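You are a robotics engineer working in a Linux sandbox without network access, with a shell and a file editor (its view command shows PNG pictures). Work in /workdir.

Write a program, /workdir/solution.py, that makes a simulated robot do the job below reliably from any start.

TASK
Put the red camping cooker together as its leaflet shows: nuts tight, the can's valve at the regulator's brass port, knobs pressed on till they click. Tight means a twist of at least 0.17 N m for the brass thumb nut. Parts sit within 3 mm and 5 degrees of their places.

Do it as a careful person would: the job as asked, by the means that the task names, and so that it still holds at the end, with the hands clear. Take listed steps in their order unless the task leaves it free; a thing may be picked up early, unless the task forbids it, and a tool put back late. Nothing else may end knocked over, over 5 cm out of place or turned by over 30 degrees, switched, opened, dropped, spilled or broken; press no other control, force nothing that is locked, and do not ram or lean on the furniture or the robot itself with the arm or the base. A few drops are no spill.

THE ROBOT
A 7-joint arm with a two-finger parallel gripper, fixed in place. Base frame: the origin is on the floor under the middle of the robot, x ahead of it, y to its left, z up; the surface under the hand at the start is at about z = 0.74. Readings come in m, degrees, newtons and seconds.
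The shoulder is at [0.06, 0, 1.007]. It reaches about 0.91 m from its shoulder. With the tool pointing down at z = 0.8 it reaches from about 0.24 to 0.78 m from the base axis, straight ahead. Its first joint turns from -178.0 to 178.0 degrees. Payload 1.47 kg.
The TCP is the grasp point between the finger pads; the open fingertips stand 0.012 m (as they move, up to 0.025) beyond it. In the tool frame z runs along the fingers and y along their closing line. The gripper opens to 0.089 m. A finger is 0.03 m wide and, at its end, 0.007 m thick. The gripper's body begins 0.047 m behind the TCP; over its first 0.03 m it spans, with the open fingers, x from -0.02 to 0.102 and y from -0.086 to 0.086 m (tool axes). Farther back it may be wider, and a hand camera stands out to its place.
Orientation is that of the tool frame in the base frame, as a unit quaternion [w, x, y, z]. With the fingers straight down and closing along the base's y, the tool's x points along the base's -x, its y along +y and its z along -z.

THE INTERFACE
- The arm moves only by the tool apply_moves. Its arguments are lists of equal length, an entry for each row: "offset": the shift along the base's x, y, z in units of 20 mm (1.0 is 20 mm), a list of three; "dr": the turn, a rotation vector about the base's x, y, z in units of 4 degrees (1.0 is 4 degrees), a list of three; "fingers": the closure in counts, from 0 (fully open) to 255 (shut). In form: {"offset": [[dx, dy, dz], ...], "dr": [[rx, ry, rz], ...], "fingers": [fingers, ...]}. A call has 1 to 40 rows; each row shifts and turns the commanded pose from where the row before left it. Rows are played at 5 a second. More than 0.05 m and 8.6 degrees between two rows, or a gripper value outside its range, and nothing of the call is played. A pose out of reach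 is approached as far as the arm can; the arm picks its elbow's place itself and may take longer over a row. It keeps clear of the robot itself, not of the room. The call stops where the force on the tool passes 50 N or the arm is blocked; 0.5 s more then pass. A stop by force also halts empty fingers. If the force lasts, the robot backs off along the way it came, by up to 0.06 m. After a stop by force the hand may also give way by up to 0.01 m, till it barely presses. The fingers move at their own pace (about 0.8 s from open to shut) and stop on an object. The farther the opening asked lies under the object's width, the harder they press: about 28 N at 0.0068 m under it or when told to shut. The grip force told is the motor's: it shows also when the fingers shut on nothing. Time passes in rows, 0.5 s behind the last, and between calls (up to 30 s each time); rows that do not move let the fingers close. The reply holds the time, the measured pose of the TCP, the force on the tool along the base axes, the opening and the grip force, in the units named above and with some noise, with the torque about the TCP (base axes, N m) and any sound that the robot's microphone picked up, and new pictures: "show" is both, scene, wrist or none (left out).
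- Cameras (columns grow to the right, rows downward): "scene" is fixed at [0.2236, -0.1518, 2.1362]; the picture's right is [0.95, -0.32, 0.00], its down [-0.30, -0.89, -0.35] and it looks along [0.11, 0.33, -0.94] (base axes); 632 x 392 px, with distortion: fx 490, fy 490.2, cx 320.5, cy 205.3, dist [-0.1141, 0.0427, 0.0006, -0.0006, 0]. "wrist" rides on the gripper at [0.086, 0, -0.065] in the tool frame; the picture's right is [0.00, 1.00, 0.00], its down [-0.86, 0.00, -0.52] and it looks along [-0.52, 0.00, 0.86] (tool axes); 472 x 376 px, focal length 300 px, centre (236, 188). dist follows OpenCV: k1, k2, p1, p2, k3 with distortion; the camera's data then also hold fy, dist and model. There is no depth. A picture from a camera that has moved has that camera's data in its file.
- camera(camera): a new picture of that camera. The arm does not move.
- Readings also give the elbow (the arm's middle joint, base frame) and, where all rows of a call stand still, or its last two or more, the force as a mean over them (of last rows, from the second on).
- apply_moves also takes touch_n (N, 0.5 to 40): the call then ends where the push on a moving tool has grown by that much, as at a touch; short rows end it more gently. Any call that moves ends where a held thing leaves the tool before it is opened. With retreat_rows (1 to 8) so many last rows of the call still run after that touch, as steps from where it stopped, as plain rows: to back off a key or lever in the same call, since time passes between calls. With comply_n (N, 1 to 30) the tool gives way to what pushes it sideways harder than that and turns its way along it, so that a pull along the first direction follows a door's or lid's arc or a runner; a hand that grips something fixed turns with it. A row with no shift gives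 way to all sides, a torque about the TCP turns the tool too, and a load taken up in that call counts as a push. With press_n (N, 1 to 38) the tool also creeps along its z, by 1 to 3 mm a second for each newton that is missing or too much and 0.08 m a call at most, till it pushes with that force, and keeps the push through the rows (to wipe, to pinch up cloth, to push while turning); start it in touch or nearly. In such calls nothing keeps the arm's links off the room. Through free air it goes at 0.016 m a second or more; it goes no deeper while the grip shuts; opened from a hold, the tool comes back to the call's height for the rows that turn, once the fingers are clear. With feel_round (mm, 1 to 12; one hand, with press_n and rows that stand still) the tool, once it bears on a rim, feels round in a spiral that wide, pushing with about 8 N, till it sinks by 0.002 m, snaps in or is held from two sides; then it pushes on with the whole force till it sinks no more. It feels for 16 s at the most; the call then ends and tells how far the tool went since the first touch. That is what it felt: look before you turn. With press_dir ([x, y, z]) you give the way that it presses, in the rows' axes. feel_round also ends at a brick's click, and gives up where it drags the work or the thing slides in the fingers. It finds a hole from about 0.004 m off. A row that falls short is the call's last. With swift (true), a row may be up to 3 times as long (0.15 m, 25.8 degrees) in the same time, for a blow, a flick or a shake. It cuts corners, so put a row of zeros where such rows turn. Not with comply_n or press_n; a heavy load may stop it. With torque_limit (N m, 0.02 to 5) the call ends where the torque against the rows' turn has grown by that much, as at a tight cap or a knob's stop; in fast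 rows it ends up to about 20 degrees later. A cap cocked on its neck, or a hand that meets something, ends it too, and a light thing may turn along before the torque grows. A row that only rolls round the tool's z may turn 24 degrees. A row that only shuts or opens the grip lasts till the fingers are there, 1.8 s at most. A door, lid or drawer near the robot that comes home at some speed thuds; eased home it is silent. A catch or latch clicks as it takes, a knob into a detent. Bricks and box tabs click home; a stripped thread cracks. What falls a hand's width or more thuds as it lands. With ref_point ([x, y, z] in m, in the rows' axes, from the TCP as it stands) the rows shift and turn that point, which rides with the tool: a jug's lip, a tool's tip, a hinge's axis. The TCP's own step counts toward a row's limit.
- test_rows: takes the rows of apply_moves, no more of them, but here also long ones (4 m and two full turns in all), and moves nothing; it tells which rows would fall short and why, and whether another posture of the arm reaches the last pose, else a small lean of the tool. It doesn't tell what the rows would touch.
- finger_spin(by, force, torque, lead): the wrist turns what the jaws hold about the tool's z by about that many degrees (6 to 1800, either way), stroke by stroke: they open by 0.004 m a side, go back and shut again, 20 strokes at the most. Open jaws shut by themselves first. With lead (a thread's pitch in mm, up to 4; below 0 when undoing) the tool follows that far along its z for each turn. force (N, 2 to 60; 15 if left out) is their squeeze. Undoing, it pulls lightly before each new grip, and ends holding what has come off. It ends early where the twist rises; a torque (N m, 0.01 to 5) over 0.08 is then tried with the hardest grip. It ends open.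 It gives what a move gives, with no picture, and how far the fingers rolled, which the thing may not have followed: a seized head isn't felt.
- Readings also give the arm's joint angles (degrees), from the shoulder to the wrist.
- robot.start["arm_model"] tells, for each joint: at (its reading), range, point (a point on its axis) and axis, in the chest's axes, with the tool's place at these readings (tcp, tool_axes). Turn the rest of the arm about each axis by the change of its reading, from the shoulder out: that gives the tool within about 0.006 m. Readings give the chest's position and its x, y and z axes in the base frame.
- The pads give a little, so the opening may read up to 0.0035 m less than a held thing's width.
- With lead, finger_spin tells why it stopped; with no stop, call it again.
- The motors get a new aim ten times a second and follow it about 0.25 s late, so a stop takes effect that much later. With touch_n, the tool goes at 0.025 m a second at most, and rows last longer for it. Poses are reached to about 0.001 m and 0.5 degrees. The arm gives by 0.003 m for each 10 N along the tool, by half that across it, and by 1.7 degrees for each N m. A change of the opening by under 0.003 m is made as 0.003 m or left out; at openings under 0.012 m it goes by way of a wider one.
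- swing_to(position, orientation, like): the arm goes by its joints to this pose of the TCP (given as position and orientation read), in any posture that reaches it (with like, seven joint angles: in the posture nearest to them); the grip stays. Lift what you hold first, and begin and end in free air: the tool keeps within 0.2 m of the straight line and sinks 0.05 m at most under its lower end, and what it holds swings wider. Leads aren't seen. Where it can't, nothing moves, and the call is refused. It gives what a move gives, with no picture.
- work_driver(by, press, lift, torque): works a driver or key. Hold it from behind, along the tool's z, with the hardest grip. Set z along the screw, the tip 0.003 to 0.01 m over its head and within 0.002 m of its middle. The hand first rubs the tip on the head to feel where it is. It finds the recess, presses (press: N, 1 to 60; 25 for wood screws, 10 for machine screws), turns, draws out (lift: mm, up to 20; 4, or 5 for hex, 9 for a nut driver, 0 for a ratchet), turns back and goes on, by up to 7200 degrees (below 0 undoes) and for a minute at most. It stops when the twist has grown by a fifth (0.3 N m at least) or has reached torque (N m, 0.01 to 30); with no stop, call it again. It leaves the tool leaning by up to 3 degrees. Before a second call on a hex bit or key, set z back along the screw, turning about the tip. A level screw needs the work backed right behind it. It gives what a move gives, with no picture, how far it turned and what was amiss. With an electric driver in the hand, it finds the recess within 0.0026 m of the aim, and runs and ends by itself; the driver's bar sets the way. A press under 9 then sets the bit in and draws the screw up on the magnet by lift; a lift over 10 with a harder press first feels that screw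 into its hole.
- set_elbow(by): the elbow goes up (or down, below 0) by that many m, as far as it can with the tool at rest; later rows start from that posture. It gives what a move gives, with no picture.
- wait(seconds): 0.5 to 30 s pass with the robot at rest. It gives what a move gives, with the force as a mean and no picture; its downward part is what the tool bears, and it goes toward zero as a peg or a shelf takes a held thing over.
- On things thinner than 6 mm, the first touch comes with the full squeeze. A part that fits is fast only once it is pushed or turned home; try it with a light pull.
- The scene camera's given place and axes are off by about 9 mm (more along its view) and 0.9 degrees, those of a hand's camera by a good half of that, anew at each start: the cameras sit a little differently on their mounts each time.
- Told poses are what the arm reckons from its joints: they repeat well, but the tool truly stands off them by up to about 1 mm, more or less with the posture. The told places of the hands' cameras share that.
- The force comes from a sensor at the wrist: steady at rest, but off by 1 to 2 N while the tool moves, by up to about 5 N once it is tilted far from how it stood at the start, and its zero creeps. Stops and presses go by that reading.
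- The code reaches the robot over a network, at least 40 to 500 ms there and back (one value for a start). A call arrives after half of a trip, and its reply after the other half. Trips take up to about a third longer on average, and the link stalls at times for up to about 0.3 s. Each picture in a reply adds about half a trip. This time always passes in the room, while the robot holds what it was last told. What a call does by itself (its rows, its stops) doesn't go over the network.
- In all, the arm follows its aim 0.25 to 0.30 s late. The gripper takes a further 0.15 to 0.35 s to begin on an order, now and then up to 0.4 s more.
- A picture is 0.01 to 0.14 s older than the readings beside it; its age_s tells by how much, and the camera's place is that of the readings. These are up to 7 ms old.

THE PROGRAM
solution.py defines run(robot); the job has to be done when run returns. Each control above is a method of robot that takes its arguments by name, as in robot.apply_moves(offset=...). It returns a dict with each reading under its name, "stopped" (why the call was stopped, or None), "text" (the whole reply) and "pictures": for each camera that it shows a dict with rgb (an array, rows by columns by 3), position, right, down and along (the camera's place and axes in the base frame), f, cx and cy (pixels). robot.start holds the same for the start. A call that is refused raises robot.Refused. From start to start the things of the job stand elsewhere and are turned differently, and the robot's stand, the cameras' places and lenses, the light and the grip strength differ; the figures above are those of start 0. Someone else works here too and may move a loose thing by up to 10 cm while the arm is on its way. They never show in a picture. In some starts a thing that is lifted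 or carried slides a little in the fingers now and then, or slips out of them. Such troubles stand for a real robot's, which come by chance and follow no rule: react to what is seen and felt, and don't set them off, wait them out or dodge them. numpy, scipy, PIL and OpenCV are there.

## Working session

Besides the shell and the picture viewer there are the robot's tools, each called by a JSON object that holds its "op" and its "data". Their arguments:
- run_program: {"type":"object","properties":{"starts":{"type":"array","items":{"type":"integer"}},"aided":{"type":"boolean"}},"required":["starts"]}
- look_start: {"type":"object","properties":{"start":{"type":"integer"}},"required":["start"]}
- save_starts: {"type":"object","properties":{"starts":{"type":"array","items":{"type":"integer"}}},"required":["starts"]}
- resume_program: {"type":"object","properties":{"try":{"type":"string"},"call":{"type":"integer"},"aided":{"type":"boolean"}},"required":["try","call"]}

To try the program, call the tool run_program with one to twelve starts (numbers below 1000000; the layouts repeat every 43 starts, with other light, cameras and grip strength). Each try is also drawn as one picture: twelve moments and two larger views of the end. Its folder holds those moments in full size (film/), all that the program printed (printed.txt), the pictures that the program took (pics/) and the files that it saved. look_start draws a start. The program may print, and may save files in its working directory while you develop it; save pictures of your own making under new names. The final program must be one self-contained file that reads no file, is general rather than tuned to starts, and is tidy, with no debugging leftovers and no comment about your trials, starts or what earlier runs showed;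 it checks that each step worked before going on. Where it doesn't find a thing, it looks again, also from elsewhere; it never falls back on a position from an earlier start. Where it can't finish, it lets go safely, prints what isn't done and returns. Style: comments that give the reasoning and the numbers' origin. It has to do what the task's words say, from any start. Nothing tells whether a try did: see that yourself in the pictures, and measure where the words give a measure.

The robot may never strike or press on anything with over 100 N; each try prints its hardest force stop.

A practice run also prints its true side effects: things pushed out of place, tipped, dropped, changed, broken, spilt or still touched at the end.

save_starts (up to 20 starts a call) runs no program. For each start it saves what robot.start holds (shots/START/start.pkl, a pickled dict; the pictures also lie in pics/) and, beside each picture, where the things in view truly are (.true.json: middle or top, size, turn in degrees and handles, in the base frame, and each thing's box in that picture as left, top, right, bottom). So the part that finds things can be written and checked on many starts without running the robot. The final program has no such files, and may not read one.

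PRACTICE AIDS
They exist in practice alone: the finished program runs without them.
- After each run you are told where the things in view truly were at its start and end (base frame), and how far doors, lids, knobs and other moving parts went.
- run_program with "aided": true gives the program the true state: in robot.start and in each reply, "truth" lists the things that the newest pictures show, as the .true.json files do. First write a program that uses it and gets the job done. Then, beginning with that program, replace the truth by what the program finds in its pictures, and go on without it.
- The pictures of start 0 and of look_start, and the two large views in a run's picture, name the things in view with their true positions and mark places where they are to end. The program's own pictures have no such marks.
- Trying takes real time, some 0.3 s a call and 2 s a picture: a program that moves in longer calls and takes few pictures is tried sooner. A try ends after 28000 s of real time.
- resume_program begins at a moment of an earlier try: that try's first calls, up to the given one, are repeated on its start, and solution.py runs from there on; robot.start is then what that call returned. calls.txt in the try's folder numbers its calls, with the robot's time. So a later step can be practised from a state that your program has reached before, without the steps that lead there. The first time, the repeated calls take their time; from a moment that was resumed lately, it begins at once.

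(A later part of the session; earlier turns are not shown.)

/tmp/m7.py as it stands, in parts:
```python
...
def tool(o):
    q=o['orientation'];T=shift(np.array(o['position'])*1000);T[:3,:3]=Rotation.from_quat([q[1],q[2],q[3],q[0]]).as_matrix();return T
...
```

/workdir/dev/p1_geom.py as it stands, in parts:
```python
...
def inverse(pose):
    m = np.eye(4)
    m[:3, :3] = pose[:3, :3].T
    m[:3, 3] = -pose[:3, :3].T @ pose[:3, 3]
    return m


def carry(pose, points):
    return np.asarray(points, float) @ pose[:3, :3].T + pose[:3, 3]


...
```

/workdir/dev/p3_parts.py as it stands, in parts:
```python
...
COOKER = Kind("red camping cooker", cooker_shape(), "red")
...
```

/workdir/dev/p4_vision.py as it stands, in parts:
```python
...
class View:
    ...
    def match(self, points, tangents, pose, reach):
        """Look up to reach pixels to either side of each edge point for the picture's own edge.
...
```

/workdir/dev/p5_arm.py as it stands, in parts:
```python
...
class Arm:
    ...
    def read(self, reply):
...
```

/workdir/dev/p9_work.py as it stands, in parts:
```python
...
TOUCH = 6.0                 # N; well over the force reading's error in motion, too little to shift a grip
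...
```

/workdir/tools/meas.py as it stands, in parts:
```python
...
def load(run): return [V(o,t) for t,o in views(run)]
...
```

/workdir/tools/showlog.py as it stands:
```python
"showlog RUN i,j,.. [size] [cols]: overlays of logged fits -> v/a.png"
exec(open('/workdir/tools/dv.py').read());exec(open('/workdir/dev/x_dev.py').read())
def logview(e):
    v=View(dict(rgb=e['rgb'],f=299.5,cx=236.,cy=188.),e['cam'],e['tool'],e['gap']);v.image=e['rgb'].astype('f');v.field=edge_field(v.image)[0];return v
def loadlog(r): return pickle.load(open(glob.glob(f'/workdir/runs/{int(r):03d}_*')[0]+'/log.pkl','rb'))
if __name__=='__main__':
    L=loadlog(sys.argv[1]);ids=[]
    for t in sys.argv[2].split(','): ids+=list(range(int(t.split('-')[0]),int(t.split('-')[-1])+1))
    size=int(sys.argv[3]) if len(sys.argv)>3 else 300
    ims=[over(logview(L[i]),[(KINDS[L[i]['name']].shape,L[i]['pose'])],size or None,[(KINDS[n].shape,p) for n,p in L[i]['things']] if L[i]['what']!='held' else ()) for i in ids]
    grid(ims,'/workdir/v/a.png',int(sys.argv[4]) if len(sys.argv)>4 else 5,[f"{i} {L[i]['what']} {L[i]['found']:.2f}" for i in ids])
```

```bash
cd /workdir && grep -vE "found |refit red|racked" runs/018_start3/printed.txt | cut -c1-165 | sed -E 's/stopped in row [0-9]+: the force on the tool.*/TOUCH/; s/ +/ /g' | head -130
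```

```text
 t=9 cooker [543.9 26.3 740. 0. -0. -91.8] 0.75
 t=41 mount [-3.5 -5.7 5.4 0.2 1.1 0. ] [551.3 23.1 739.9 -0. -0. -91.6] 6 0.93
 t=70 table [586.1 19.3 740. -0. -0. -90.1] 0.66
 t=70 leaflet [-10.1 141. -0. -0. 0. 0. ] 0.68
 t=70 way burner body (0, 0) 0.38 0.25 False
 [0] t=104 refit burner body d=[-1.1 0.3 0.7 -0. 0. 0. ] f=0.89 gap=67.0 T[-0.7 -0. -0.8] tilt0/0
 [1] t=110 refit burner body d=[ 0.2 0.3 -0. -0. -0. 0. ] f=0.90 gap=67.0 T[-0.9 -0.3 -0.8] tilt0/0
 [2] t=110 refit burner body d=[-0.3 -0.1 -0.2 -0. 0. 0. ] f=0.88 gap=67.0 T[-0.7 -0.2 -0.7] tilt0/0
 [3] t=112 held burner body d=[ 0.1 -0.2 0.2 0. 0. -0. ] f=0.89 gap=53.6 T[ 0.2 0.1 -0.9] tilt0/0 [0. 0. 0.] 0.67 0.67
 [4] t=121 held burner body d=[ 0.1 0. 0.1 -0. 0. -0. ] f=0.89 gap=53.6 T[-0.8 0.1 -0.5] tilt1/1 [0. 0. 0.] 0.68 0.68
 [6] t=124 held burner body d=[ 0. 0. 0. 0. 0. -0.] f=0.90 gap=53.6 T[-0.2 0.8 -0.6] tilt0/0 [0. 0. 0.] 0.68 0.68
 t=131 lowered [0.7 0.4 0.1] [-1. 0.3 3.4] 
 [9] t=141 refit burner body d=[ 0.6 -0.2 0.4 -0.4 0. -0. ] f=0.76 gap=59.0 T[-1. -0. -1.] tilt0/0
 t=141 sits [ 0.2 0.6 0.4 -0. -0.4 -0. ] 0.76
 t=141 way steel drip plate (75, 0) 1.79 0.29 False
 [10] t=151 refit steel drip plate d=[-0.5 -0.1 0.5 0. -0. -0.4] f=0.87 gap=88.9 T[-0.3 0. -1. ] tilt0/0 yaw1
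 [11] t=157 refit steel drip plate d=[-0.3 -0. 0. 0. -0. -0.1] f=0.73 gap=88.9 T[-0. 0. -1.] tilt0/0 yaw1
 [12] t=157 refit steel drip plate d=[ 0.2 0.1 0.2 0. -0. 0.1] f=0.84 gap=88.9 T[-0.2 -0. -1.2] tilt0/0 yaw1
 [13] t=160 held steel drip plate d=[ 0.4 -0.3 0.3 0. -0. 0. ] f=0.77 gap=83.2 T[-0.6 -0.7 -0.5] tilt0/0 yaw-0 [ 0. 0. -1.] 0.39 0.38
 [14] t=167 held steel drip plate d=[ 0. 0. 0.1 0. 0. -0.2] f=0.76 gap=83.2 T[-0.2 -0.1 -1.9] tilt0/0 yaw-0 [0. 0. 0.] 0.62 0.62
 [16] t=170 held steel drip plate d=[ 0. 0. -0. 0. 0. -0.] f=0.78 gap=83.2 T[-0.1 0.1 -0.8] tilt0/0 yaw-0 [0. 0. 0.] 0.62 0.62
 t=176 lowered [ 0.6 -0.1 0.2] [-0.8 0.3 2.7] 
 [19] t=186 refit steel drip plate d=[ 0.1 -0.2 0.4 -0.2 -0.2 0.3] f=0.78 gap=88.9 T[-0.6 0.4 -1.5] tilt0/0 yaw0
 t=186 sits [ 0.2 0.1 0.4 0.2 -0.2 0.3] 0.78
 t=186 way brass thumb nut (0, 0) 0.93 0.24 False
 [20] t=196 refit brass thumb nut d=[-0.2 0.2 -0.1 -0. -0. 0. ] f=0.75 gap=37.4 T[-0.3 -0.6 0.1] tilt0/0
 [21] t=202 refit brass thumb nut d=[ 0. 0.3 0. -0. -0. -0. ] f=0.63 gap=37.4 T[-0.4 -0.9 0.1] tilt0/0
 [22] t=202 refit brass thumb nut d=[ 0.2 -0.5 0.6 -0. -0. -0. ] f=0.67 gap=37.4 T[-0.6 -0.4 -0.4] tilt0/0
 [23] t=205 held brass thumb nut d=[-0.2 0.1 0.1 0. -0. -0. ] f=0.69 gap=24.8 T[-0.3 -0.4 -0.5] tilt0/0 [ 3. 1. -1.] 0.70 0.63
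 [24] t=213 held brass thumb nut d=[ 0. -0. 0. 0. -0. 0.] f=0.65 gap=24.8 T[ 0.3 0. -0.8] tilt0/0 [3. 0. 0.] 0.73 0.68
 [26] t=216 held brass thumb nut d=[ 0. 0. 0. -0. 0. 0.] f=0.68 gap=24.8 T[ 0.2 -0.5 -0.9] tilt0/0 [3. 0. 0.] 0.75 0.70
 t=221 lowered [ 0.2 -0.1 5.9] [0.1 0.3 0.6] TOUCH
 t=284 spin [0.7 0.4 3.1] None None 1060.00 157.30
 t=347 spin [ 0.3 0.5 -0.3] None None 900.00 158.10
 t=392 spin [ 0.4 1.3 -0. ] the twist at the wrist rose to the torque asked for None 213.00 -67.50
 [29] t=402 refit brass thumb nut d=[ 0.1 0.6 0.1 1.3 -0.8 -0. ] f=0.70 gap=38.2 T[-0.2 -0.3 -0.9] tilt0/2
 t=402 sits [-0.6 0.1 0.1 0.8 1.4 -0. ] 0.70
 t=402 way brass thumb nut (0, 0) 4.18 0.26 False
 [30] t=411 refit brass thumb nut d=[ 0.4 -0.3 -0. -0. -0. 0. ] f=0.72 gap=38.2 T[-0.7 0.2 0. ] tilt0/0
 [31] t=417 refit brass thumb nut d=[ 0.1 -0.5 0. 0. 0. 0. ] f=0.70 gap=38.2 T[-0.8 0.8 0. ] tilt0/0
 [32] t=417 refit brass thumb nut d=[-0. 0.4 0.5 0. -0. -0. ] f=0.72 gap=38.2 T[-0.8 0.3 -0.4] tilt0/0
 [33] t=419 held brass thumb nut d=[-0.2 -0.1 -0. -0. 0. -0. ] f=0.66 gap=24.8 T[-0.6 0.5 -0.4] tilt0/0 [3. 0. 0.] 0.57 0.51
 [34] t=428 held brass thumb nut d=[-0.1 0.2 0. -0. -0. 0. ] f=0.64 gap=24.8 T[-0.1 -0.3 -0.8] tilt0/0 [3. 0. 0.] 0.51 0.45
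 [36] t=430 held brass thumb nut d=[-0.1 -0. -0.1 -0. -0. 0. ] f=0.60 gap=24.8 T[ 0.2 0.1 -0.7] tilt0/0 [3. 0. 0.] 0.58 0.49
 t=435 lowered [0.1 0.2 6.7] [-1.6 1.2 0. ] TOUCH
 t=499 spin [-0.4 1. 3.3] None None 1060.00 157.30
 t=561 spin [-0.3 0.3 1. ] None None 900.00 157.00
 t=596 spin [-0.6 0.2 0.8] the twist at the wrist rose to the torque asked for None 214.00 -34.00
 [39] t=606 refit brass thumb nut d=[-0. 0.1 -0.1 0.2 -0.8 -0. ] f=0.79 gap=37.1 T[-0.6 0.1 -0.2] tilt0/1
 t=606 sits [-0.1 -0. -0.1 0.8 0.2 -0. ] 0.79
 t=606 way brass flame ring (0, -20) 0.32 2.74 False
 [40] t=617 refit brass flame ring d=[-0.5 -0.5 0.4 -0. -0. -0. ] f=0.94 gap=65.2 T[-0.3 -0. -1. ] tilt0/0
 [41] t=623 refit brass flame ring d=[-0.1 0.2 0. -0. -0. -0. ] f=0.94 gap=65.2 T[-0.1 -0.3 -1. ] tilt0/0
 [42] t=623 refit brass flame ring d=[ 0. -0.1 -0. -0. -0. 0. ] f=0.94 gap=65.2 T[-0.2 -0.2 -1. ] tilt0/0
 [43] t=627 held brass flame ring d=[ 0.3 -0.5 0.1 -0.1 -0. -0.2] f=0.96 gap=51.5 T[-0.5 0.3 -0.1] tilt0/0 [0. 0. 0.] 0.75 0.75
 [44] t=637 held brass flame ring d=[-0. 0. 0. 0. 0. 0.1] f=0.96 gap=51.5 T[-0.6 0. -1.6] tilt1/1 [0. 0. 0.] 0.77 0.77
 [46] t=640 held brass flame ring d=[ 0.1 0. 0.1 -0. -0. -0.1] f=0.91 gap=51.5 T[-0.4 0.1 -0.5] tilt0/1 [0. 0. 0.] 0.74 0.74
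 t=645 lowered [-0. 0.3 -0.5] [0.7 1.4 1.2] 
 [49] t=654 refit brass flame ring d=[-0.1 0. -0.2 -0.3 0.2 0. ] f=0.88 gap=57.2 T[-0.2 0. -1.7] tilt0/1
 t=654 sits [-0. -0.1 -0.2 -0.2 -0.3 0. ] 0.88
 t=654 way black burner top (0, 0) 0.91 1.19 False
 [50] t=663 refit black burner top d=[-0.3 -0.9 0.3 -0. -0. 0. ] f=0.92 gap=69.1 T[-0.4 0.1 -0.8] tilt0/0
 [51] t=669 refit black burner top d=[-0.3 -0.1 0. -0. -0. -0. ] f=0.90 gap=69.1 T[-0.2 0.1 -0.8] tilt0/0
 [52] t=669 refit black burner top d=[ 0.2 0.2 0.2 0. -0. 0. ] f=0.90 gap=69.1 T[-0.3 -0. -1. ] tilt0/0
 [53] t=672 held black burner top d=[ 0.4 -0.4 -0. 0. -0. -0. ] f=0.86 gap=55.4 T[-0.8 0.4 0. ] tilt0/0 [0. 0. 0.] 0.50 0.50
 [54] t=680 held black burner top d=[-0. 0. 0.1 0. 0. 0. ] f=0.57 gap=55.4 T[ 0.2 -0.2 -1.1] tilt1/1 [0. 0. 0.] 0.41 0.41
 [56] t=682 held black burner top d=[ 0.1 0.1 -0.1 0. 0. 0. ] f=0.70 gap=55.4 T[ 0.2 -0.2 -0.4] tilt1/1 [0. 0. 0.] 0.40 0.40
 t=688 lowered [ 0.7 -0.9 -0.1] [-0.4 0.5 2.9] 
 [59] t=698 refit black burner top d=[ 0.3 -0.9 -0.4 0.4 -0.3 -0. ] f=0.80 gap=61.6 T[-0.5 -0.1 -1.4] tilt0/0
 t=698 sits [ 0.9 0.3 -0.4 0.2 0.5 -0. ] 0.80
 t=698 way wind guard ring (0, 0) 0.65 1.12 False
 [60] t=707 refit wind guard ring d=[-0.7 0.1 0.7 -0. -0. 0. ] f=0.78 gap=18.4 T[-1.2 -0.1 -0.7] tilt0/0
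 [61] t=713 refit wind guard ring d=[ 0.1 -0. 0. -0. -0. -0. ] f=0.73 gap=18.4 T[-1.3 -0.1 -0.7] tilt0/0
 [62] t=713 refit wind guard ring d=[-0.1 0.1 0.2 -0. -0. 0. ] f=0.78 gap=18.4 T[-1.2 -0.1 -0.8] tilt0/0
 [63] t=716 held wind guard ring d=[ 0.4 -0.2 1.6 -0.2 -0.1 -0.1] f=0.67 gap=5.0 T[-0.6 0.1 -2.5] tilt0/0 [ 0. 0. -2.] 0.61 0.24
 [64] t=724 held wind guard ring d=[-0.1 0.1 -0.1 -0. -0. 0. ] f=0.64 gap=5.0 T[ 0.1 -0.7 -2.4] tilt0/0 [0. 0. 0.] 0.66 0.66
 [66] t=726 held wind guard ring d=[ 0.1 -0.2 -0.2 0. 0. -0.1] f=0.67 gap=5.0 T[ 0. 0.3 -2.7] tilt0/0 [0. 0. 0.] 0.64 0.64
 t=732 lowered [0.3 0.3 1.5] [-1.7 0.5 5.1] 
 [69] t=742 refit wind guard ring d=[ 0.5 0.1 -0. 0.3 -0.2 0. ] f=0.80 gap=13.0 T[-1.1 0.6 -1.2] tilt0/0
 t=742 sits [-0.1 0.5 -0. 0.2 0.4 0. ] 0.80
 t=742 way black pan arm (0, 0) 0.75 0.32 False
 [70] t=754 refit black pan arm d=[ 2.5 -0.5 0.5 -0. -0. 0.4] f=0.70 gap=16.9 T[-0.2 0.3 -0.5] tilt0/0 yaw0
 [71] t=760 refit black pan arm d=[ 0.1 0.1 0. -0. 0. 0. ] f=0.74 gap=16.9 T[-0.3 0.1 -0.5] tilt0/0 yaw0
 [72] t=760 refit black pan arm d=[ 0. -0.1 0.1 -0. 0. 0.1] f=0.75 gap=16.9 T[-0.3 0.2 -0.7] tilt0/0 yaw0
 [73] t=762 held black pan arm d=[ 0.1 4.6 5.4 11.3 0. 0. ] f=0.63 gap=4.0 T[-0.4 0.2 -8.6] tilt0/11 yaw0 [-12. 1. -6.] 0.44 0.29
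 [74] t=771 held black pan arm d=[ -0.7 0.3 -10. 6. 5.9 0.2] f=0.76 gap=4.0 T[ 0.1 -0. -0.9] tilt12/8 yaw-0 [-9. 1. 10.] 0.65 0.46
 [76] t=774 held black pan arm d=[-0.1 0. -0. -0.1 0.1 0.2] f=0.70 gap=4.0 T[ 0.3 1. -1. ] tilt20/0 yaw-0 [ 0. -1. -2.] 0.46 0.42
 t=780 lowered [ 0.3 -0.1 3.8] [-1.1 -0.2 0.1] TOUCH
 t=794 felt [-4.7 1.7 -0.5] [-2.6 0.6 7.5] stopped in row 4: it sank and bears again, or is held from two sides; the commanded pose is now the measured one None
 [79] t=805 refit black pan arm d=[-1.6 -0.6 0.1 -0.5 -0.6 -0.8] f=0.42 gap=13.0 T[-1.4 3.1 -0.7] tilt23/1 yaw0
 t=805 sits [-0.7 -1.6 0.1 0.1 -0.8 -0.8] 0.42
 t=805 way black pan arm (0, 0) 0.58 0.31 False
 [80] t=819 refit black pan arm d=[ 1.5 -0.2 0.5 0. -0. 0.4] f=0.77 gap=16.9 T[-0.4 0.3 -0.5] tilt0/0 yaw1
 [81] t=825 refit black pan arm d=[-0. 0.3 0. -0. -0. 0.4] f=0.74 gap=16.9 T[-0.2 0. -0.5] tilt0/0 yaw0
 [82] t=825 refit black pan arm d=[ 0. -0.4 -0. -0. -0. 0. ] f=0.76 gap=16.9 T[-0.2 0.4 -0.5] tilt0/0 yaw0
 [83] t=828 held black pan arm d=[-0. 0. 9.8 0.2 -0. -0.1] f=0.38 gap=4.0 T[ -1.2 0.5 -10.3] tilt0/0 yaw-1 [ 0. 0. -10.] 0.36 0.18
 [84] t=837 held black pan arm d=[ 4.5 4. -2.5 -4.1 4.4 -0. ] f=0.71 gap=4.0 T[ -6.5 -5.6 -14.2] tilt0/6 yaw-1 [-6. 8. 2.] 0.45 0.12
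 [86] t=840 held black pan arm d=[-0. -0. -0. -0. -0. 0.] f=0.75 gap=4.0 T[ -4.4 -4.8 -15.2] tilt7/0 yaw-1 [-9. -2. -2.] 0.48 0.39
 t=842 early 26.90 TOUCH
 t=845 lowered [ 2. 2.2 24.5] [1. 1.8 1.1] TOUCH
 t=849 felt [ 4. 4.6 12.7] [0.7 1.8 4.9] stopped in row 4: it sank and bears again, or is held from two sides; the commanded pose is now the measured one None
 [88] t=853 held black pan arm d=[ 0. 0. -0. 0. 0. -0.] f=0.66 gap=4.0 T[ -4.7 -4.5 -14.9] tilt6/0 yaw-1 [0. 0. 0.] 0.31 0.31
 [90] t=855 held black pan arm d=[-0.1 -0.1 0. -0. -0. 0. ] f=0.74 gap=4.0 T[ -4.7 -4.5 -14.9] tilt6/0 yaw-1 [0. 0. 0.] 0.51 0.51
 t=858 early 26.86 TOUCH
 t=860 lowered [ 0.4 0.5 26.9] [-0.6 -0.1 0.3] TOUCH
 t=863 felt [ 3.1 3.6 14.4] [-0.6 0.9 4.5] stopped in row 4: it sank and bears again, or is held from two sides; the commanded pose is now the measured one None
 [92] t=868 held black pan arm d=[ 0. 0. -0. -0. -0. 0.] f=0.71 gap=4.0 T[ -4.2 -4.7 -14.1] tilt6/0 yaw-1 [0. 0. 0.] 0.34 0.34
 t=871 early 27.56 TOUCH
 t=873 lowered [ 1.2 0.3 27.6] [-0.4 0.1 0.3] TOUCH
 t=877 felt [ 3.7 3.4 15. ] [-1.1 1.4 4.6] stopped in row 4: it sank and bears again, or is held from two sides; the commanded pose is now the measured one None
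 t=878 TROUBLE the black pan arm does not go into its place
 [94] t=888 held black pan arm d=[-0.2 0.1 0. -0. 0. 0.1] f=0.44 gap=4.0 T[ -3. 5.3 -14.6] tilt6/0 yaw-1 [-12. 0. 3.] 0.73 0.65
 [95] t=891 held black pan arm d=[-0.1 -0. -0. -0. 0. 0.2] f=0.41 gap=4.0 T[ -3.6 4.9 -14.1] tilt6/0 yaw-1 [-12. 0. 3.] 0.73 0.63
 t=895 lowered [ 0.7 -0.2 16.3] [-0.6 0.1 0. ] TOUCH
 t=899 way black pan arm (0, 0) 0.39 0.31 False
 [96] t=911 refit black pan arm d=[-2.7 4.2 0.4 -0. 0. -0.9] f=0.83 gap=16.9 T[ 0.4 -1. -0.4] tilt0/0 yaw0
 [97] t=918 refit black pan arm d=[-0.1 0.1 -0. -0. 0. -0. ] f=0.98 gap=16.9 T[ 0.5 -1.1 -0.4] tilt0/0 yaw0
 [98] t=918 refit black pan arm d=[ 0.1 -0.2 0.2 -0. 0. 0. ] f=0.90 gap=16.9 T[ 0.4 -0.9 -0.5] tilt0/0 yaw0
 [99] t=920 held black pan arm d=[-0.6 -0.2 0. -0. -0. -0.6] f=0.58 gap=4.0 T[-0.1 -0.8 -0.6] tilt0/0 yaw-0 [ 9. 1. -4.] 0.43 0.33
 [100] t=930 held black pan arm d=[-0. -0.2 0.1 0. -0. -0.2] f=0.67 gap=4.0 T[ 0.3 0.5 -0.4] tilt1/1 yaw0 [ 0. 0. -1.] 0.37 0.35
 [102] t=932 held black pan arm d=[-0.1 0. 0. -0. 0. 0.1] f=0.77 gap=4.0 T[ 0.9 0.5 -0. ] tilt0/0 yaw1 [ 0. -1. 0.] 0.48 0.43
 t=938 lowered [-0. 0.1 0.2] [-1.8 -0.2 3.1] 
 [105] t=949 refit black pan arm d=[ 1.2 -0.5 -0.7 -0.5 -0.6 0.9] f=0.81 gap=13.0 T[-0.9 1.5 0.3] tilt0/2 yaw-0
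 t=949 sits [ 0.5 -1.2 -0.7 -0.8 -0.1 0.9] 0.81
 t=949 way black pan arm (0, 0) 0.49 0.54 False
 [106] t=962 refit black pan arm d=[-0.1 -0. 0.7 0. -0. 0.6] f=0.74 gap=16.9 T[-0.5 0.2 -0.7] tilt0/0 yaw0
 [107] t=968 refit black pan arm d=[ 0.1 0.1 0. -0. 0. -0.2] f=0.78 gap=16.9 T[-0.7 0.2 -0.7] tilt0/0 yaw0
 [108] t=968 refit black pan arm d=[-0. 0. 0.1 0. 0. 0. ] f=0.78 gap=16.9 T[-0.6 0.1 -0.8] tilt0/0 yaw0
 [109] t=971 held black pan arm d=[ 0.3 9.8 4.6 15. -0.1 -0.1] f=0.70 gap=4.0 T[-0.9 -3.5 -8.7] tilt0/15 yaw0 [-15. -2. -5.] 0.40 0.23
 [110] t=981 held black pan arm d=[-0.1 -0.1 0. 0. -0. 0. ] f=0.60 gap=4.0 T[-4.9 4.3 -7.2] tilt15/1 yaw-1 [ 0. 1. -1.] 0.41 0.39
```

```bash
cd /workdir && cat > tools/slips.py <<'EOF'
"slips RUN..: true in-hand motion per grasp"
exec(open('/workdir/tools/showlog.py').read().split("if __name__")[0])
for r in sys.argv[1:]:
  for d in sorted(glob.glob(f'/workdir/runs/{int(r):03d}_*')):
    if not os.path.exists(d+'/log.pkl'): continue
    L=pickle.load(open(d+'/log.pkl','rb'));ref=None;out=[];n=0
    for i,e in enumerate(L):
        if e['what']!='held':
            if e['name']!=COOKER.name: ref=None
            continue
        c=[t for t in e['truth'] if t['name']==e['name']]
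        if not c: continue
        t=min(c,key=lambda t:np.linalg.norm(1000*np.array(t['centre'])-e['tool'][:3,3]));p=carry(inverse(e['tool']),1000*np.array(t['centre']))
        if ref is None: ref=p;n+=1;last=p
        elif np.linalg.norm(p-last)>1.8: out.append(f"[{i}] {e['name'].split()[-1]} {(p-ref).round(1)} tilt{t['tilt']} gap{e['gap']:.0f}");last=p
    print(d.split('/')[-1],n,'grasps',*out,sep='; ')
EOF
python3 tools/slips.py 18; grep -hE "TROUBLE|NOT SEATED|early" runs/018_start{2,3,9}/printed.txt | cut -c1-110; python3 tools/showlog.py 18_ 0 2>/dev/null; sed -i 's#def loadlog(r): .*#def loadlog(r): return pickle.load(open(glob.glob(f"/workdir/runs/{int(r.split(\x27_\x27)[0]):03d}_start{r.split(\x27_\x27)[1]}")[0]+"/log.pkl","rb"))#' tools/showlog.py; python3 tools/showlog.py 18_3 72,73,74,76,79,82,83,84,99,100 380 5
```

```text
018_start18; 3; grasps
018_start2; 11; grasps
018_start3; 18; grasps; [84] arm [ 0.3 -1.4  4.9] tilt0 gap4; [95] arm [1.2 0.1 4. ] tilt6 gap4; [110] arm [ 1.  -1.6 -0.1] tilt15 gap4; [122] arm [ 0.2 -1.   2.9] tilt7 gap4; [202] knob [-0.9  0.2 -4.6] tilt1 gap31
018_start9; 18; grasps; [55] top [-0.7  1.6  1.3] tilt0 gap55; [77] arm [-1.9 -0.6  0.1] tilt0 gap4; [85] arm [1.6 1.7 0.4] tilt0 gap4; [143] can [ 1.6 -0.3  0.9] tilt90 gap50; [149] can [-1.8 -1.2  0.6] tilt90 gap50; [159] cover [ 2.2 -0.5  0.9] tilt1 gap14; [167] cover [ 2.2 -1.2 -1. ] tilt0 gap14
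  t=983 TROUBLE the black pan arm does not go into its place
  t=1012 TROUBLE the black pan arm is not where it was
  t=842 early 26.90 stopped in row 3: the force on the tool changed by as much as was asked; the commanded pos
  t=858 early 26.86 stopped in row 2: the force on the tool changed by as much as was asked; the commanded pos
  t=871 early 27.56 stopped in row 5: the force on the tool changed by as much as was asked; the commanded pos
  t=878 TROUBLE the black pan arm does not go into its place
  t=1060 TROUBLE the black pan arm does not go into its place
  t=1304 NOT SEATED
  t=1527 TROUBLE the black gas knob does not go into its place
  t=1608 NOT SEATED
  t=587 TROUBLE the brass flame ring is not where it was
  t=881 NOT SEATED
  t=974 TROUBLE the black pan arm does not go into its place
  t=1048 NOT SEATED
  t=1091 NOT SEATED
  t=1184 NOT SEATED
  t=1268 TROUBLE the red bay cover does not go into its place
  t=1338 NOT SEATED
  t=1382 NOT SEATED
  t=1447 TROUBLE the blue lock knob does not go into its place
  t=1537 TROUBLE the blue lock knob does not go into its place
  t=1626 TROUBLE the blue lock knob does not go into its place
  t=1716 TROUBLE the blue lock knob does not go into its place
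  t=1799 TROUBLE the blue lock knob does not go into its place
  t=1894 TROUBLE the blue lock knob does not go into its place
```

View /workdir/v/a.png

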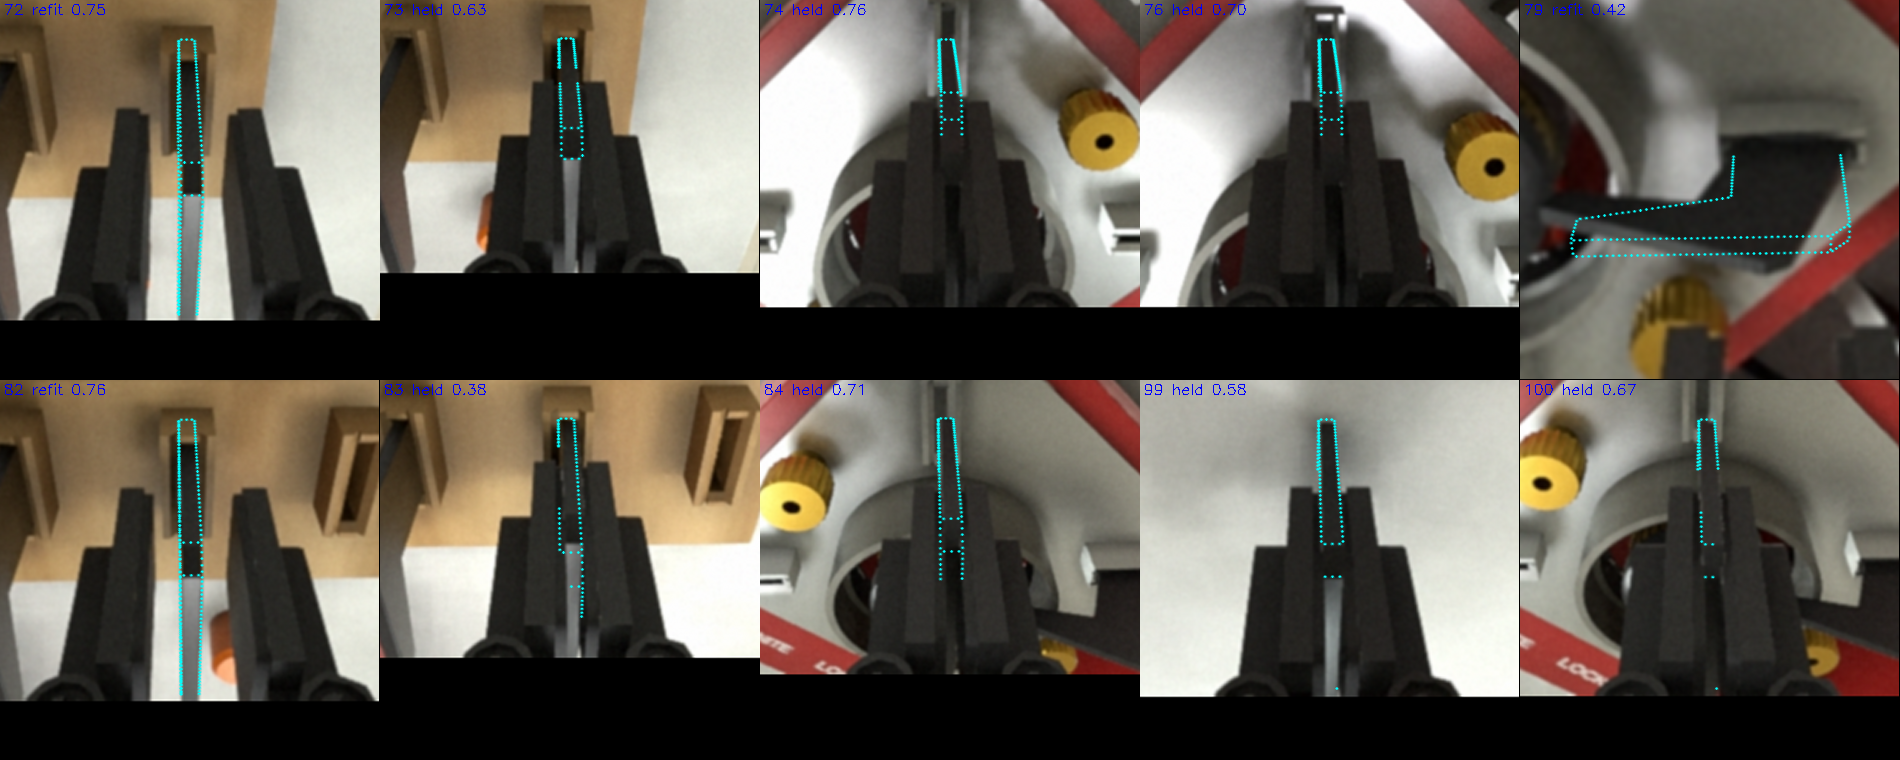

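```bash
cd /workdir && cat > tools/pl.sh <<'EOF'
#!/bin/bash
# pl.sh RUN_START from_t to_t : compact log
f=$(ls -d /workdir/runs/$(printf %03d ${1%_*})_start${1#*_}); f=$f/notes.txt; [ -f $f ] || f=$(dirname $f)/printed.txt
awk -v a=$2 -v b=$3 '{if(match($0,/t=[0-9]+/)) t=substr($0,RSTART+2,RLENGTH-2)+0; if(t>=a&&t<=b) print}' $f | sed -E 's/stopped in row [0-9]+: the force on the tool.*/TOUCH/; s/stopped in row [0-9]+: //; s/; the commanded pose is now the measured one//; s/ +/ /g; s/-0\. /0. /g' | cut -c1-170
EOF
chmod +x tools/pl.sh; tools/pl.sh 18_9 575 625 | grep -v "refit red"; tools/pl.sh 18_9 1050 1400 | grep -E "way|lowered|felt|sits|TROUBLE|early|can|cover" | head -60
```

```text
 [39] t=579 refit brass thumb nut d=[ 0.3 0.2 0.2 0.8 -1.3 -0.1] f=0.82 gap=35.8 T[ 0.3 -0.9 -0.6] tilt0/2
 t=579 sits [ 0.4 -0.1 0.2 -0.5 -1.5 -0.1] 0.82
 t=579 way brass flame ring (0, -20) 0.27 2.67 False
 [40] t=587 refit brass flame ring d=[-0.8 0. 0. 0. 0. 0. ] f=0.00 gap=65.3 T[36.8 81.3 -0.6] tilt0/0
 t=587 TROUBLE the brass flame ring is not where it was
 found brass flame ring [348.4 359.9 740. ] m=0.87 T[-0.4 -0.9 -0.6] tilt0/0
 t=606 way brass flame ring (0, -20) 0.26 2.67 False
 [41] t=615 refit brass flame ring d=[-0.4 -0.3 0.3 0. 0. 0. ] f=0.88 gap=64.6 T[ 0. -0.6 -0.9] tilt0/0
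 [42] t=621 refit brass flame ring d=[ 0.2 -0.5 0. 0. 0. 0. ] f=0.90 gap=64.6 T[-0.2 -0.1 -0.9] tilt0/0
 [43] t=621 refit brass flame ring d=[-0.1 0.7 0.3 0. 0. 0. ] f=0.88 gap=64.6 T[-0.1 -0.8 -1.3] tilt0/0
 [44] t=623 held brass flame ring d=[-0.2 -0.2 0. 0. 0. 0.1] f=0.87 gap=51.5 T[ 0.1 -0.7 -0.2] tilt0/0 [0. 0. 0.] 0.74 0.74
 t=1079 lowered [-1.1 -0.8 9.9] [-0.5 -1.3 0.1] TOUCH
 t=1082 felt [-1.4 -1.9 0.9] [-1.8 -2.2 4. ] it sank and bears again, or is held from two sides None
 t=1091 sits [-2.3 -0.8 0.5 -0.7 -0.2 0. ] 0.88
 t=1091 way slim butane can (90, 50) 2.28 0.29 True
 [139] t=1101 refit slim butane can d=[-1.2 -0.9 0.6 0. 0. 0. ] f=0.99 gap=63.4 T[ 1.2 -1.1 -0.8] tilt90/0 yaw0
 [140] t=1106 refit slim butane can d=[ 0.1 0.2 0. 0. 0. 0. ] f=0.94 gap=63.4 T[ 1.1 -1.3 -0.8] tilt90/0 yaw0
 [141] t=1106 refit slim butane can d=[-0.1 -0.1 0.3 0. 0. 0. ] f=0.96 gap=63.4 T[ 1.2 -1.2 -1.1] tilt90/0 yaw0
 [142] t=1109 held slim butane can d=[ 0.2 0. 0.2 0.2 0.1 -0.1] f=0.88 gap=49.9 T[ 1. -1. -1.3] tilt90/0 yaw-1 [0. 0. 0.] 0.74 0.74
 [143] t=1121 held slim butane can d=[ 0. 0. 0. 0. 0. -0.] f=0.97 gap=49.9 T[ 1.8 1.2 -0.9] tilt90/12 yaw-1 [0. 0. 0.] 0.81 0.81
 [144] t=1124 held slim butane can d=[ 0. 0. 0. 0. -0.1 0.1] f=0.95 gap=49.9 T[ 1.4 0.4 -0.7] tilt90/12 yaw-0 [0. 0. 0.] 0.79 0.79
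 t=1129 lowered [0.4 0. 0.8] [0.2 0.4 3.2] 
 t=1134 way slim butane can (90, -10) 0.38 1.34 False
 [145] t=1143 refit slim butane can d=[ 2.9 -1.3 0.6 0. 0. -0.1] f=0.81 gap=63.4 T[ 1. 0.3 -0.8] tilt90/0 yaw-0
 [146] t=1149 refit slim butane can d=[ 0.2 0. 0. 0. 0. 0. ] f=0.80 gap=63.4 T[ 0.8 0.3 -0.8] tilt90/0 yaw-0
 [147] t=1149 refit slim butane can d=[-0.1 -0.1 -0.1 0. 0. 0. ] f=0.80 gap=63.4 T[ 0.9 0.3 -0.7] tilt90/0 yaw-0
 [148] t=1152 held slim butane can d=[ 0.4 -0.2 0.1 0. 0. 0.2] f=0.80 gap=49.6 T[ 1.5 0.5 -0.8] tilt90/0 yaw-0 [0. 0. 0.] 0.66 0.66
 [149] t=1161 held slim butane can d=[-0.1 0.2 0.1 0. 0. 0. ] f=0.81 gap=49.6 T[ 0.4 -0.8 -1.2] tilt90/0 yaw-1 [0. 0. 0.] 0.72 0.72
 [151] t=1163 held slim butane can d=[-0.1 0.1 0.1 0. 0. 0. ] f=0.79 gap=49.6 T[-0.1 0. -1.4] tilt90/0 yaw-1 [0. 0. 0.] 0.71 0.71
 t=1169 lowered [-0.4 -0.3 4.2] [ 0. -1.2 -0.8] TOUCH
 t=1174 felt [-2.1 -1.9 1.8] [-1.7 -3.3 6.2] it sank and bears again, or is held from two sides None
 [154] t=1184 refit slim butane can d=[-1.9 -2.3 1.4 0.1 -0.1 0.2] f=0.84 gap=55.0 T[-0.7 -0.5 -1.2] tilt90/4 yaw-1
 t=1184 sits [-3. -0.1 1.4 0. -0.1 0.2] 0.84
 t=1184 way red bay cover (90, 20) 3.23 1.06 False
 [155] t=1192 refit red bay cover d=[-0.5 -0.8 -0.1 0. 0. 0.1] f=0.89 gap=25.9 T[ 0.1 -1.2 0.1] tilt0/0 yaw0
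 [156] t=1197 refit red bay cover d=[0. -0.1 0. 0. 0. 0. ] f=0.71 gap=25.9 T[ 0.1 -1.1 0.1] tilt0/0 yaw0
 [157] t=1197 refit red bay cover d=[0. 0. 0.1 0. 0. 0. ] f=0.80 gap=25.9 T[ 0.1 -1.1 0. ] tilt0/0 yaw0
 [158] t=1200 held red bay cover d=[-0.6 -0.4 3.2 0.1 0. -0.3] f=0.57 gap=14.1 T[ 1.7 -1.6 -3.2] tilt0/0 yaw-1 [ 0. 0. -3.] 0.53 0.41
 [159] t=1209 held red bay cover d=[-0.3 -0.1 -0.1 -0.1 0.1 0.3] f=0.52 gap=14.1 T[ 0.9 -3.1 -3.2] tilt1/0 yaw-1 [ 0. -1. 0.] 0.44 0.43
 [161] t=1212 held red bay cover d=[-0.1 0.1 -0.1 0. 0. 0.2] f=0.46 gap=14.1 T[ 0.5 -2.3 -3. ] tilt0/0 yaw-1 [0. 0. 2.] 0.42 0.38
 t=1216 lowered [ 1.1 0.5 10.3] [ 0.6 -0.6 0.5] TOUCH
 t=1224 felt [-1.7 -2.9 4.3] [ 0.5 -1.5 6.5] it sank and bears again, or is held from two sides None
 [163] t=1230 held red bay cover d=[-0.1 -0.2 0.3 0.1 -0.1 -0.2] f=0.53 gap=14.1 T[ 1.2 -2. -2.2] tilt1/0 yaw-0 [ 0. 0. -2.] 0.46 0.41
 [165] t=1233 held red bay cover d=[0. 0.1 0. 0. 0. 0.1] f=0.50 gap=14.1 T[ 0.5 -2.8 -2.6] tilt1/0 yaw-1 [0. 0. 2.] 0.42 0.40
 t=1236 lowered [ 0.4 0.1 10.5] [ 1.3 0. -1.2] TOUCH
 t=1246 felt [-1.3 -2.3 3.2] [ 0.6 -1.1 6.2] it sank and bears again, or is held from two sides None
 [167] t=1252 held red bay cover d=[-0.1 0. 0.1 0. 0. 0. ] f=0.52 gap=14.1 T[ 1.2 -2. -1.7] tilt0/0 yaw-0 [0. 0. 1.] 0.47 0.44
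 [169] t=1255 held red bay cover d=[ 0.1 0.2 -0.1 0. 0. -0.1] f=0.51 gap=14.1 T[ 0.7 -2.6 -1.6] tilt0/0 yaw-0 [0. 0. 2.] 0.50 0.40
 t=1259 lowered [0.2 0.5 9.4] [ 0.5 -0.3 0.1] TOUCH
 t=1266 felt [-2.1 -4.2 3.6] [ 0.5 -1.2 6.1] it sank and bears again, or is held from two sides None
 t=1268 TROUBLE the red bay cover does not go into its place
 [171] t=1278 held red bay cover d=[ 0.5 0.1 0.3 0. 0.1 -0.2] f=0.46 gap=14.1 T[ 1.7 0.1 -1.7] tilt1/0 yaw-0 [ 3. -1. 1.] 0.51 0.47
 [172] t=1280 held red bay cover d=[ 0. 0. 0.2 0. 0. 0. ] f=0.55 gap=14.1 T[ 1.2 0.4 -1. ] tilt1/0 yaw-0 [0. 0. 2.] 0.65 0.54
 t=1285 lowered [0. 0.9 1.5] [0.7 0.2 0.8] TOUCH
 t=1290 way red bay cover (270, 0) 1.87 2.41 False
 [173] t=1297 refit red bay cover d=[ 0.4 0.4 -0.2 0. 0. -0.2] f=0.63 gap=26.2 T[0.8 0.1 0.2] tilt0/0 yaw-0
 [174] t=1302 refit red bay cover d=[ 0.1 -0.1 0. 0. 0. 0. ] f=0.52 gap=26.2 T[0.7 0.3 0.2] tilt0/0 yaw-0
 [175] t=1302 refit red bay cover d=[ 0. 0.1 0.1 0. 0. 0. ] f=0.59 gap=26.2 T[0.7 0.2 0.1] tilt0/0 yaw-0
 [176] t=1305 held red bay cover d=[-0.1 0.2 0. 0. 0. 0.1] f=0.59 gap=14.1 T[ 0.8 0. 0.1] tilt0/0 yaw-0 [0. 0. 0.] 0.63 0.63
 [177] t=1313 held red bay cover d=[ 0. 0. 0. 0. 0. -0.1] f=0.56 gap=14.1 T[ 0.9 -0.9 -0.4] tilt0/0 yaw-1 [ 0. -1. 0.] 0.63 0.62
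 [179] t=1315 held red bay cover d=[-0.1 -0.1 0. 0. 0. 0.1] f=0.57 gap=14.1 T[ 1.1 -0.5 0.5] tilt0/0 yaw-1 [ 0. -1. 0.] 0.60 0.58
 t=1320 lowered [1.2 0.7 8.2] [ 0.5 -0.4 0.3] TOUCH
 t=1328 felt [-1. -2.8 0.6] [ 1.1 -1.9 6. ] it sank and bears again, or is held from two sides None
 [182] t=1338 refit red bay cover d=[-0.3 -2.8 0.1 0.8 -0.6 0.3] f=0.75 gap=18.2 T[ 0.9 -1.1 1.2] tilt0/4 yaw-1
 t=1338 sits [-2.3 -1.7 0.1 0.1 -1. 0.3] 0.75
 t=1338 way orange spark button (0, 0) 0.39 0.29 False
 t=1368 lowered [ 0.3 0.3 10.4] [ 0.7 -0.3 0.2] TOUCH
 t=1372 felt [ 0. 0.2 0. ] [-2. -0.8 8.5] it sank and bears again, or is held from two sides snap
 t=1382 sits [ 0. 0.1 1.3 0.2 -0.2 0. ] 0.95
 t=1382 way blue lock knob (0, 10) 0.50 0.40 False
```

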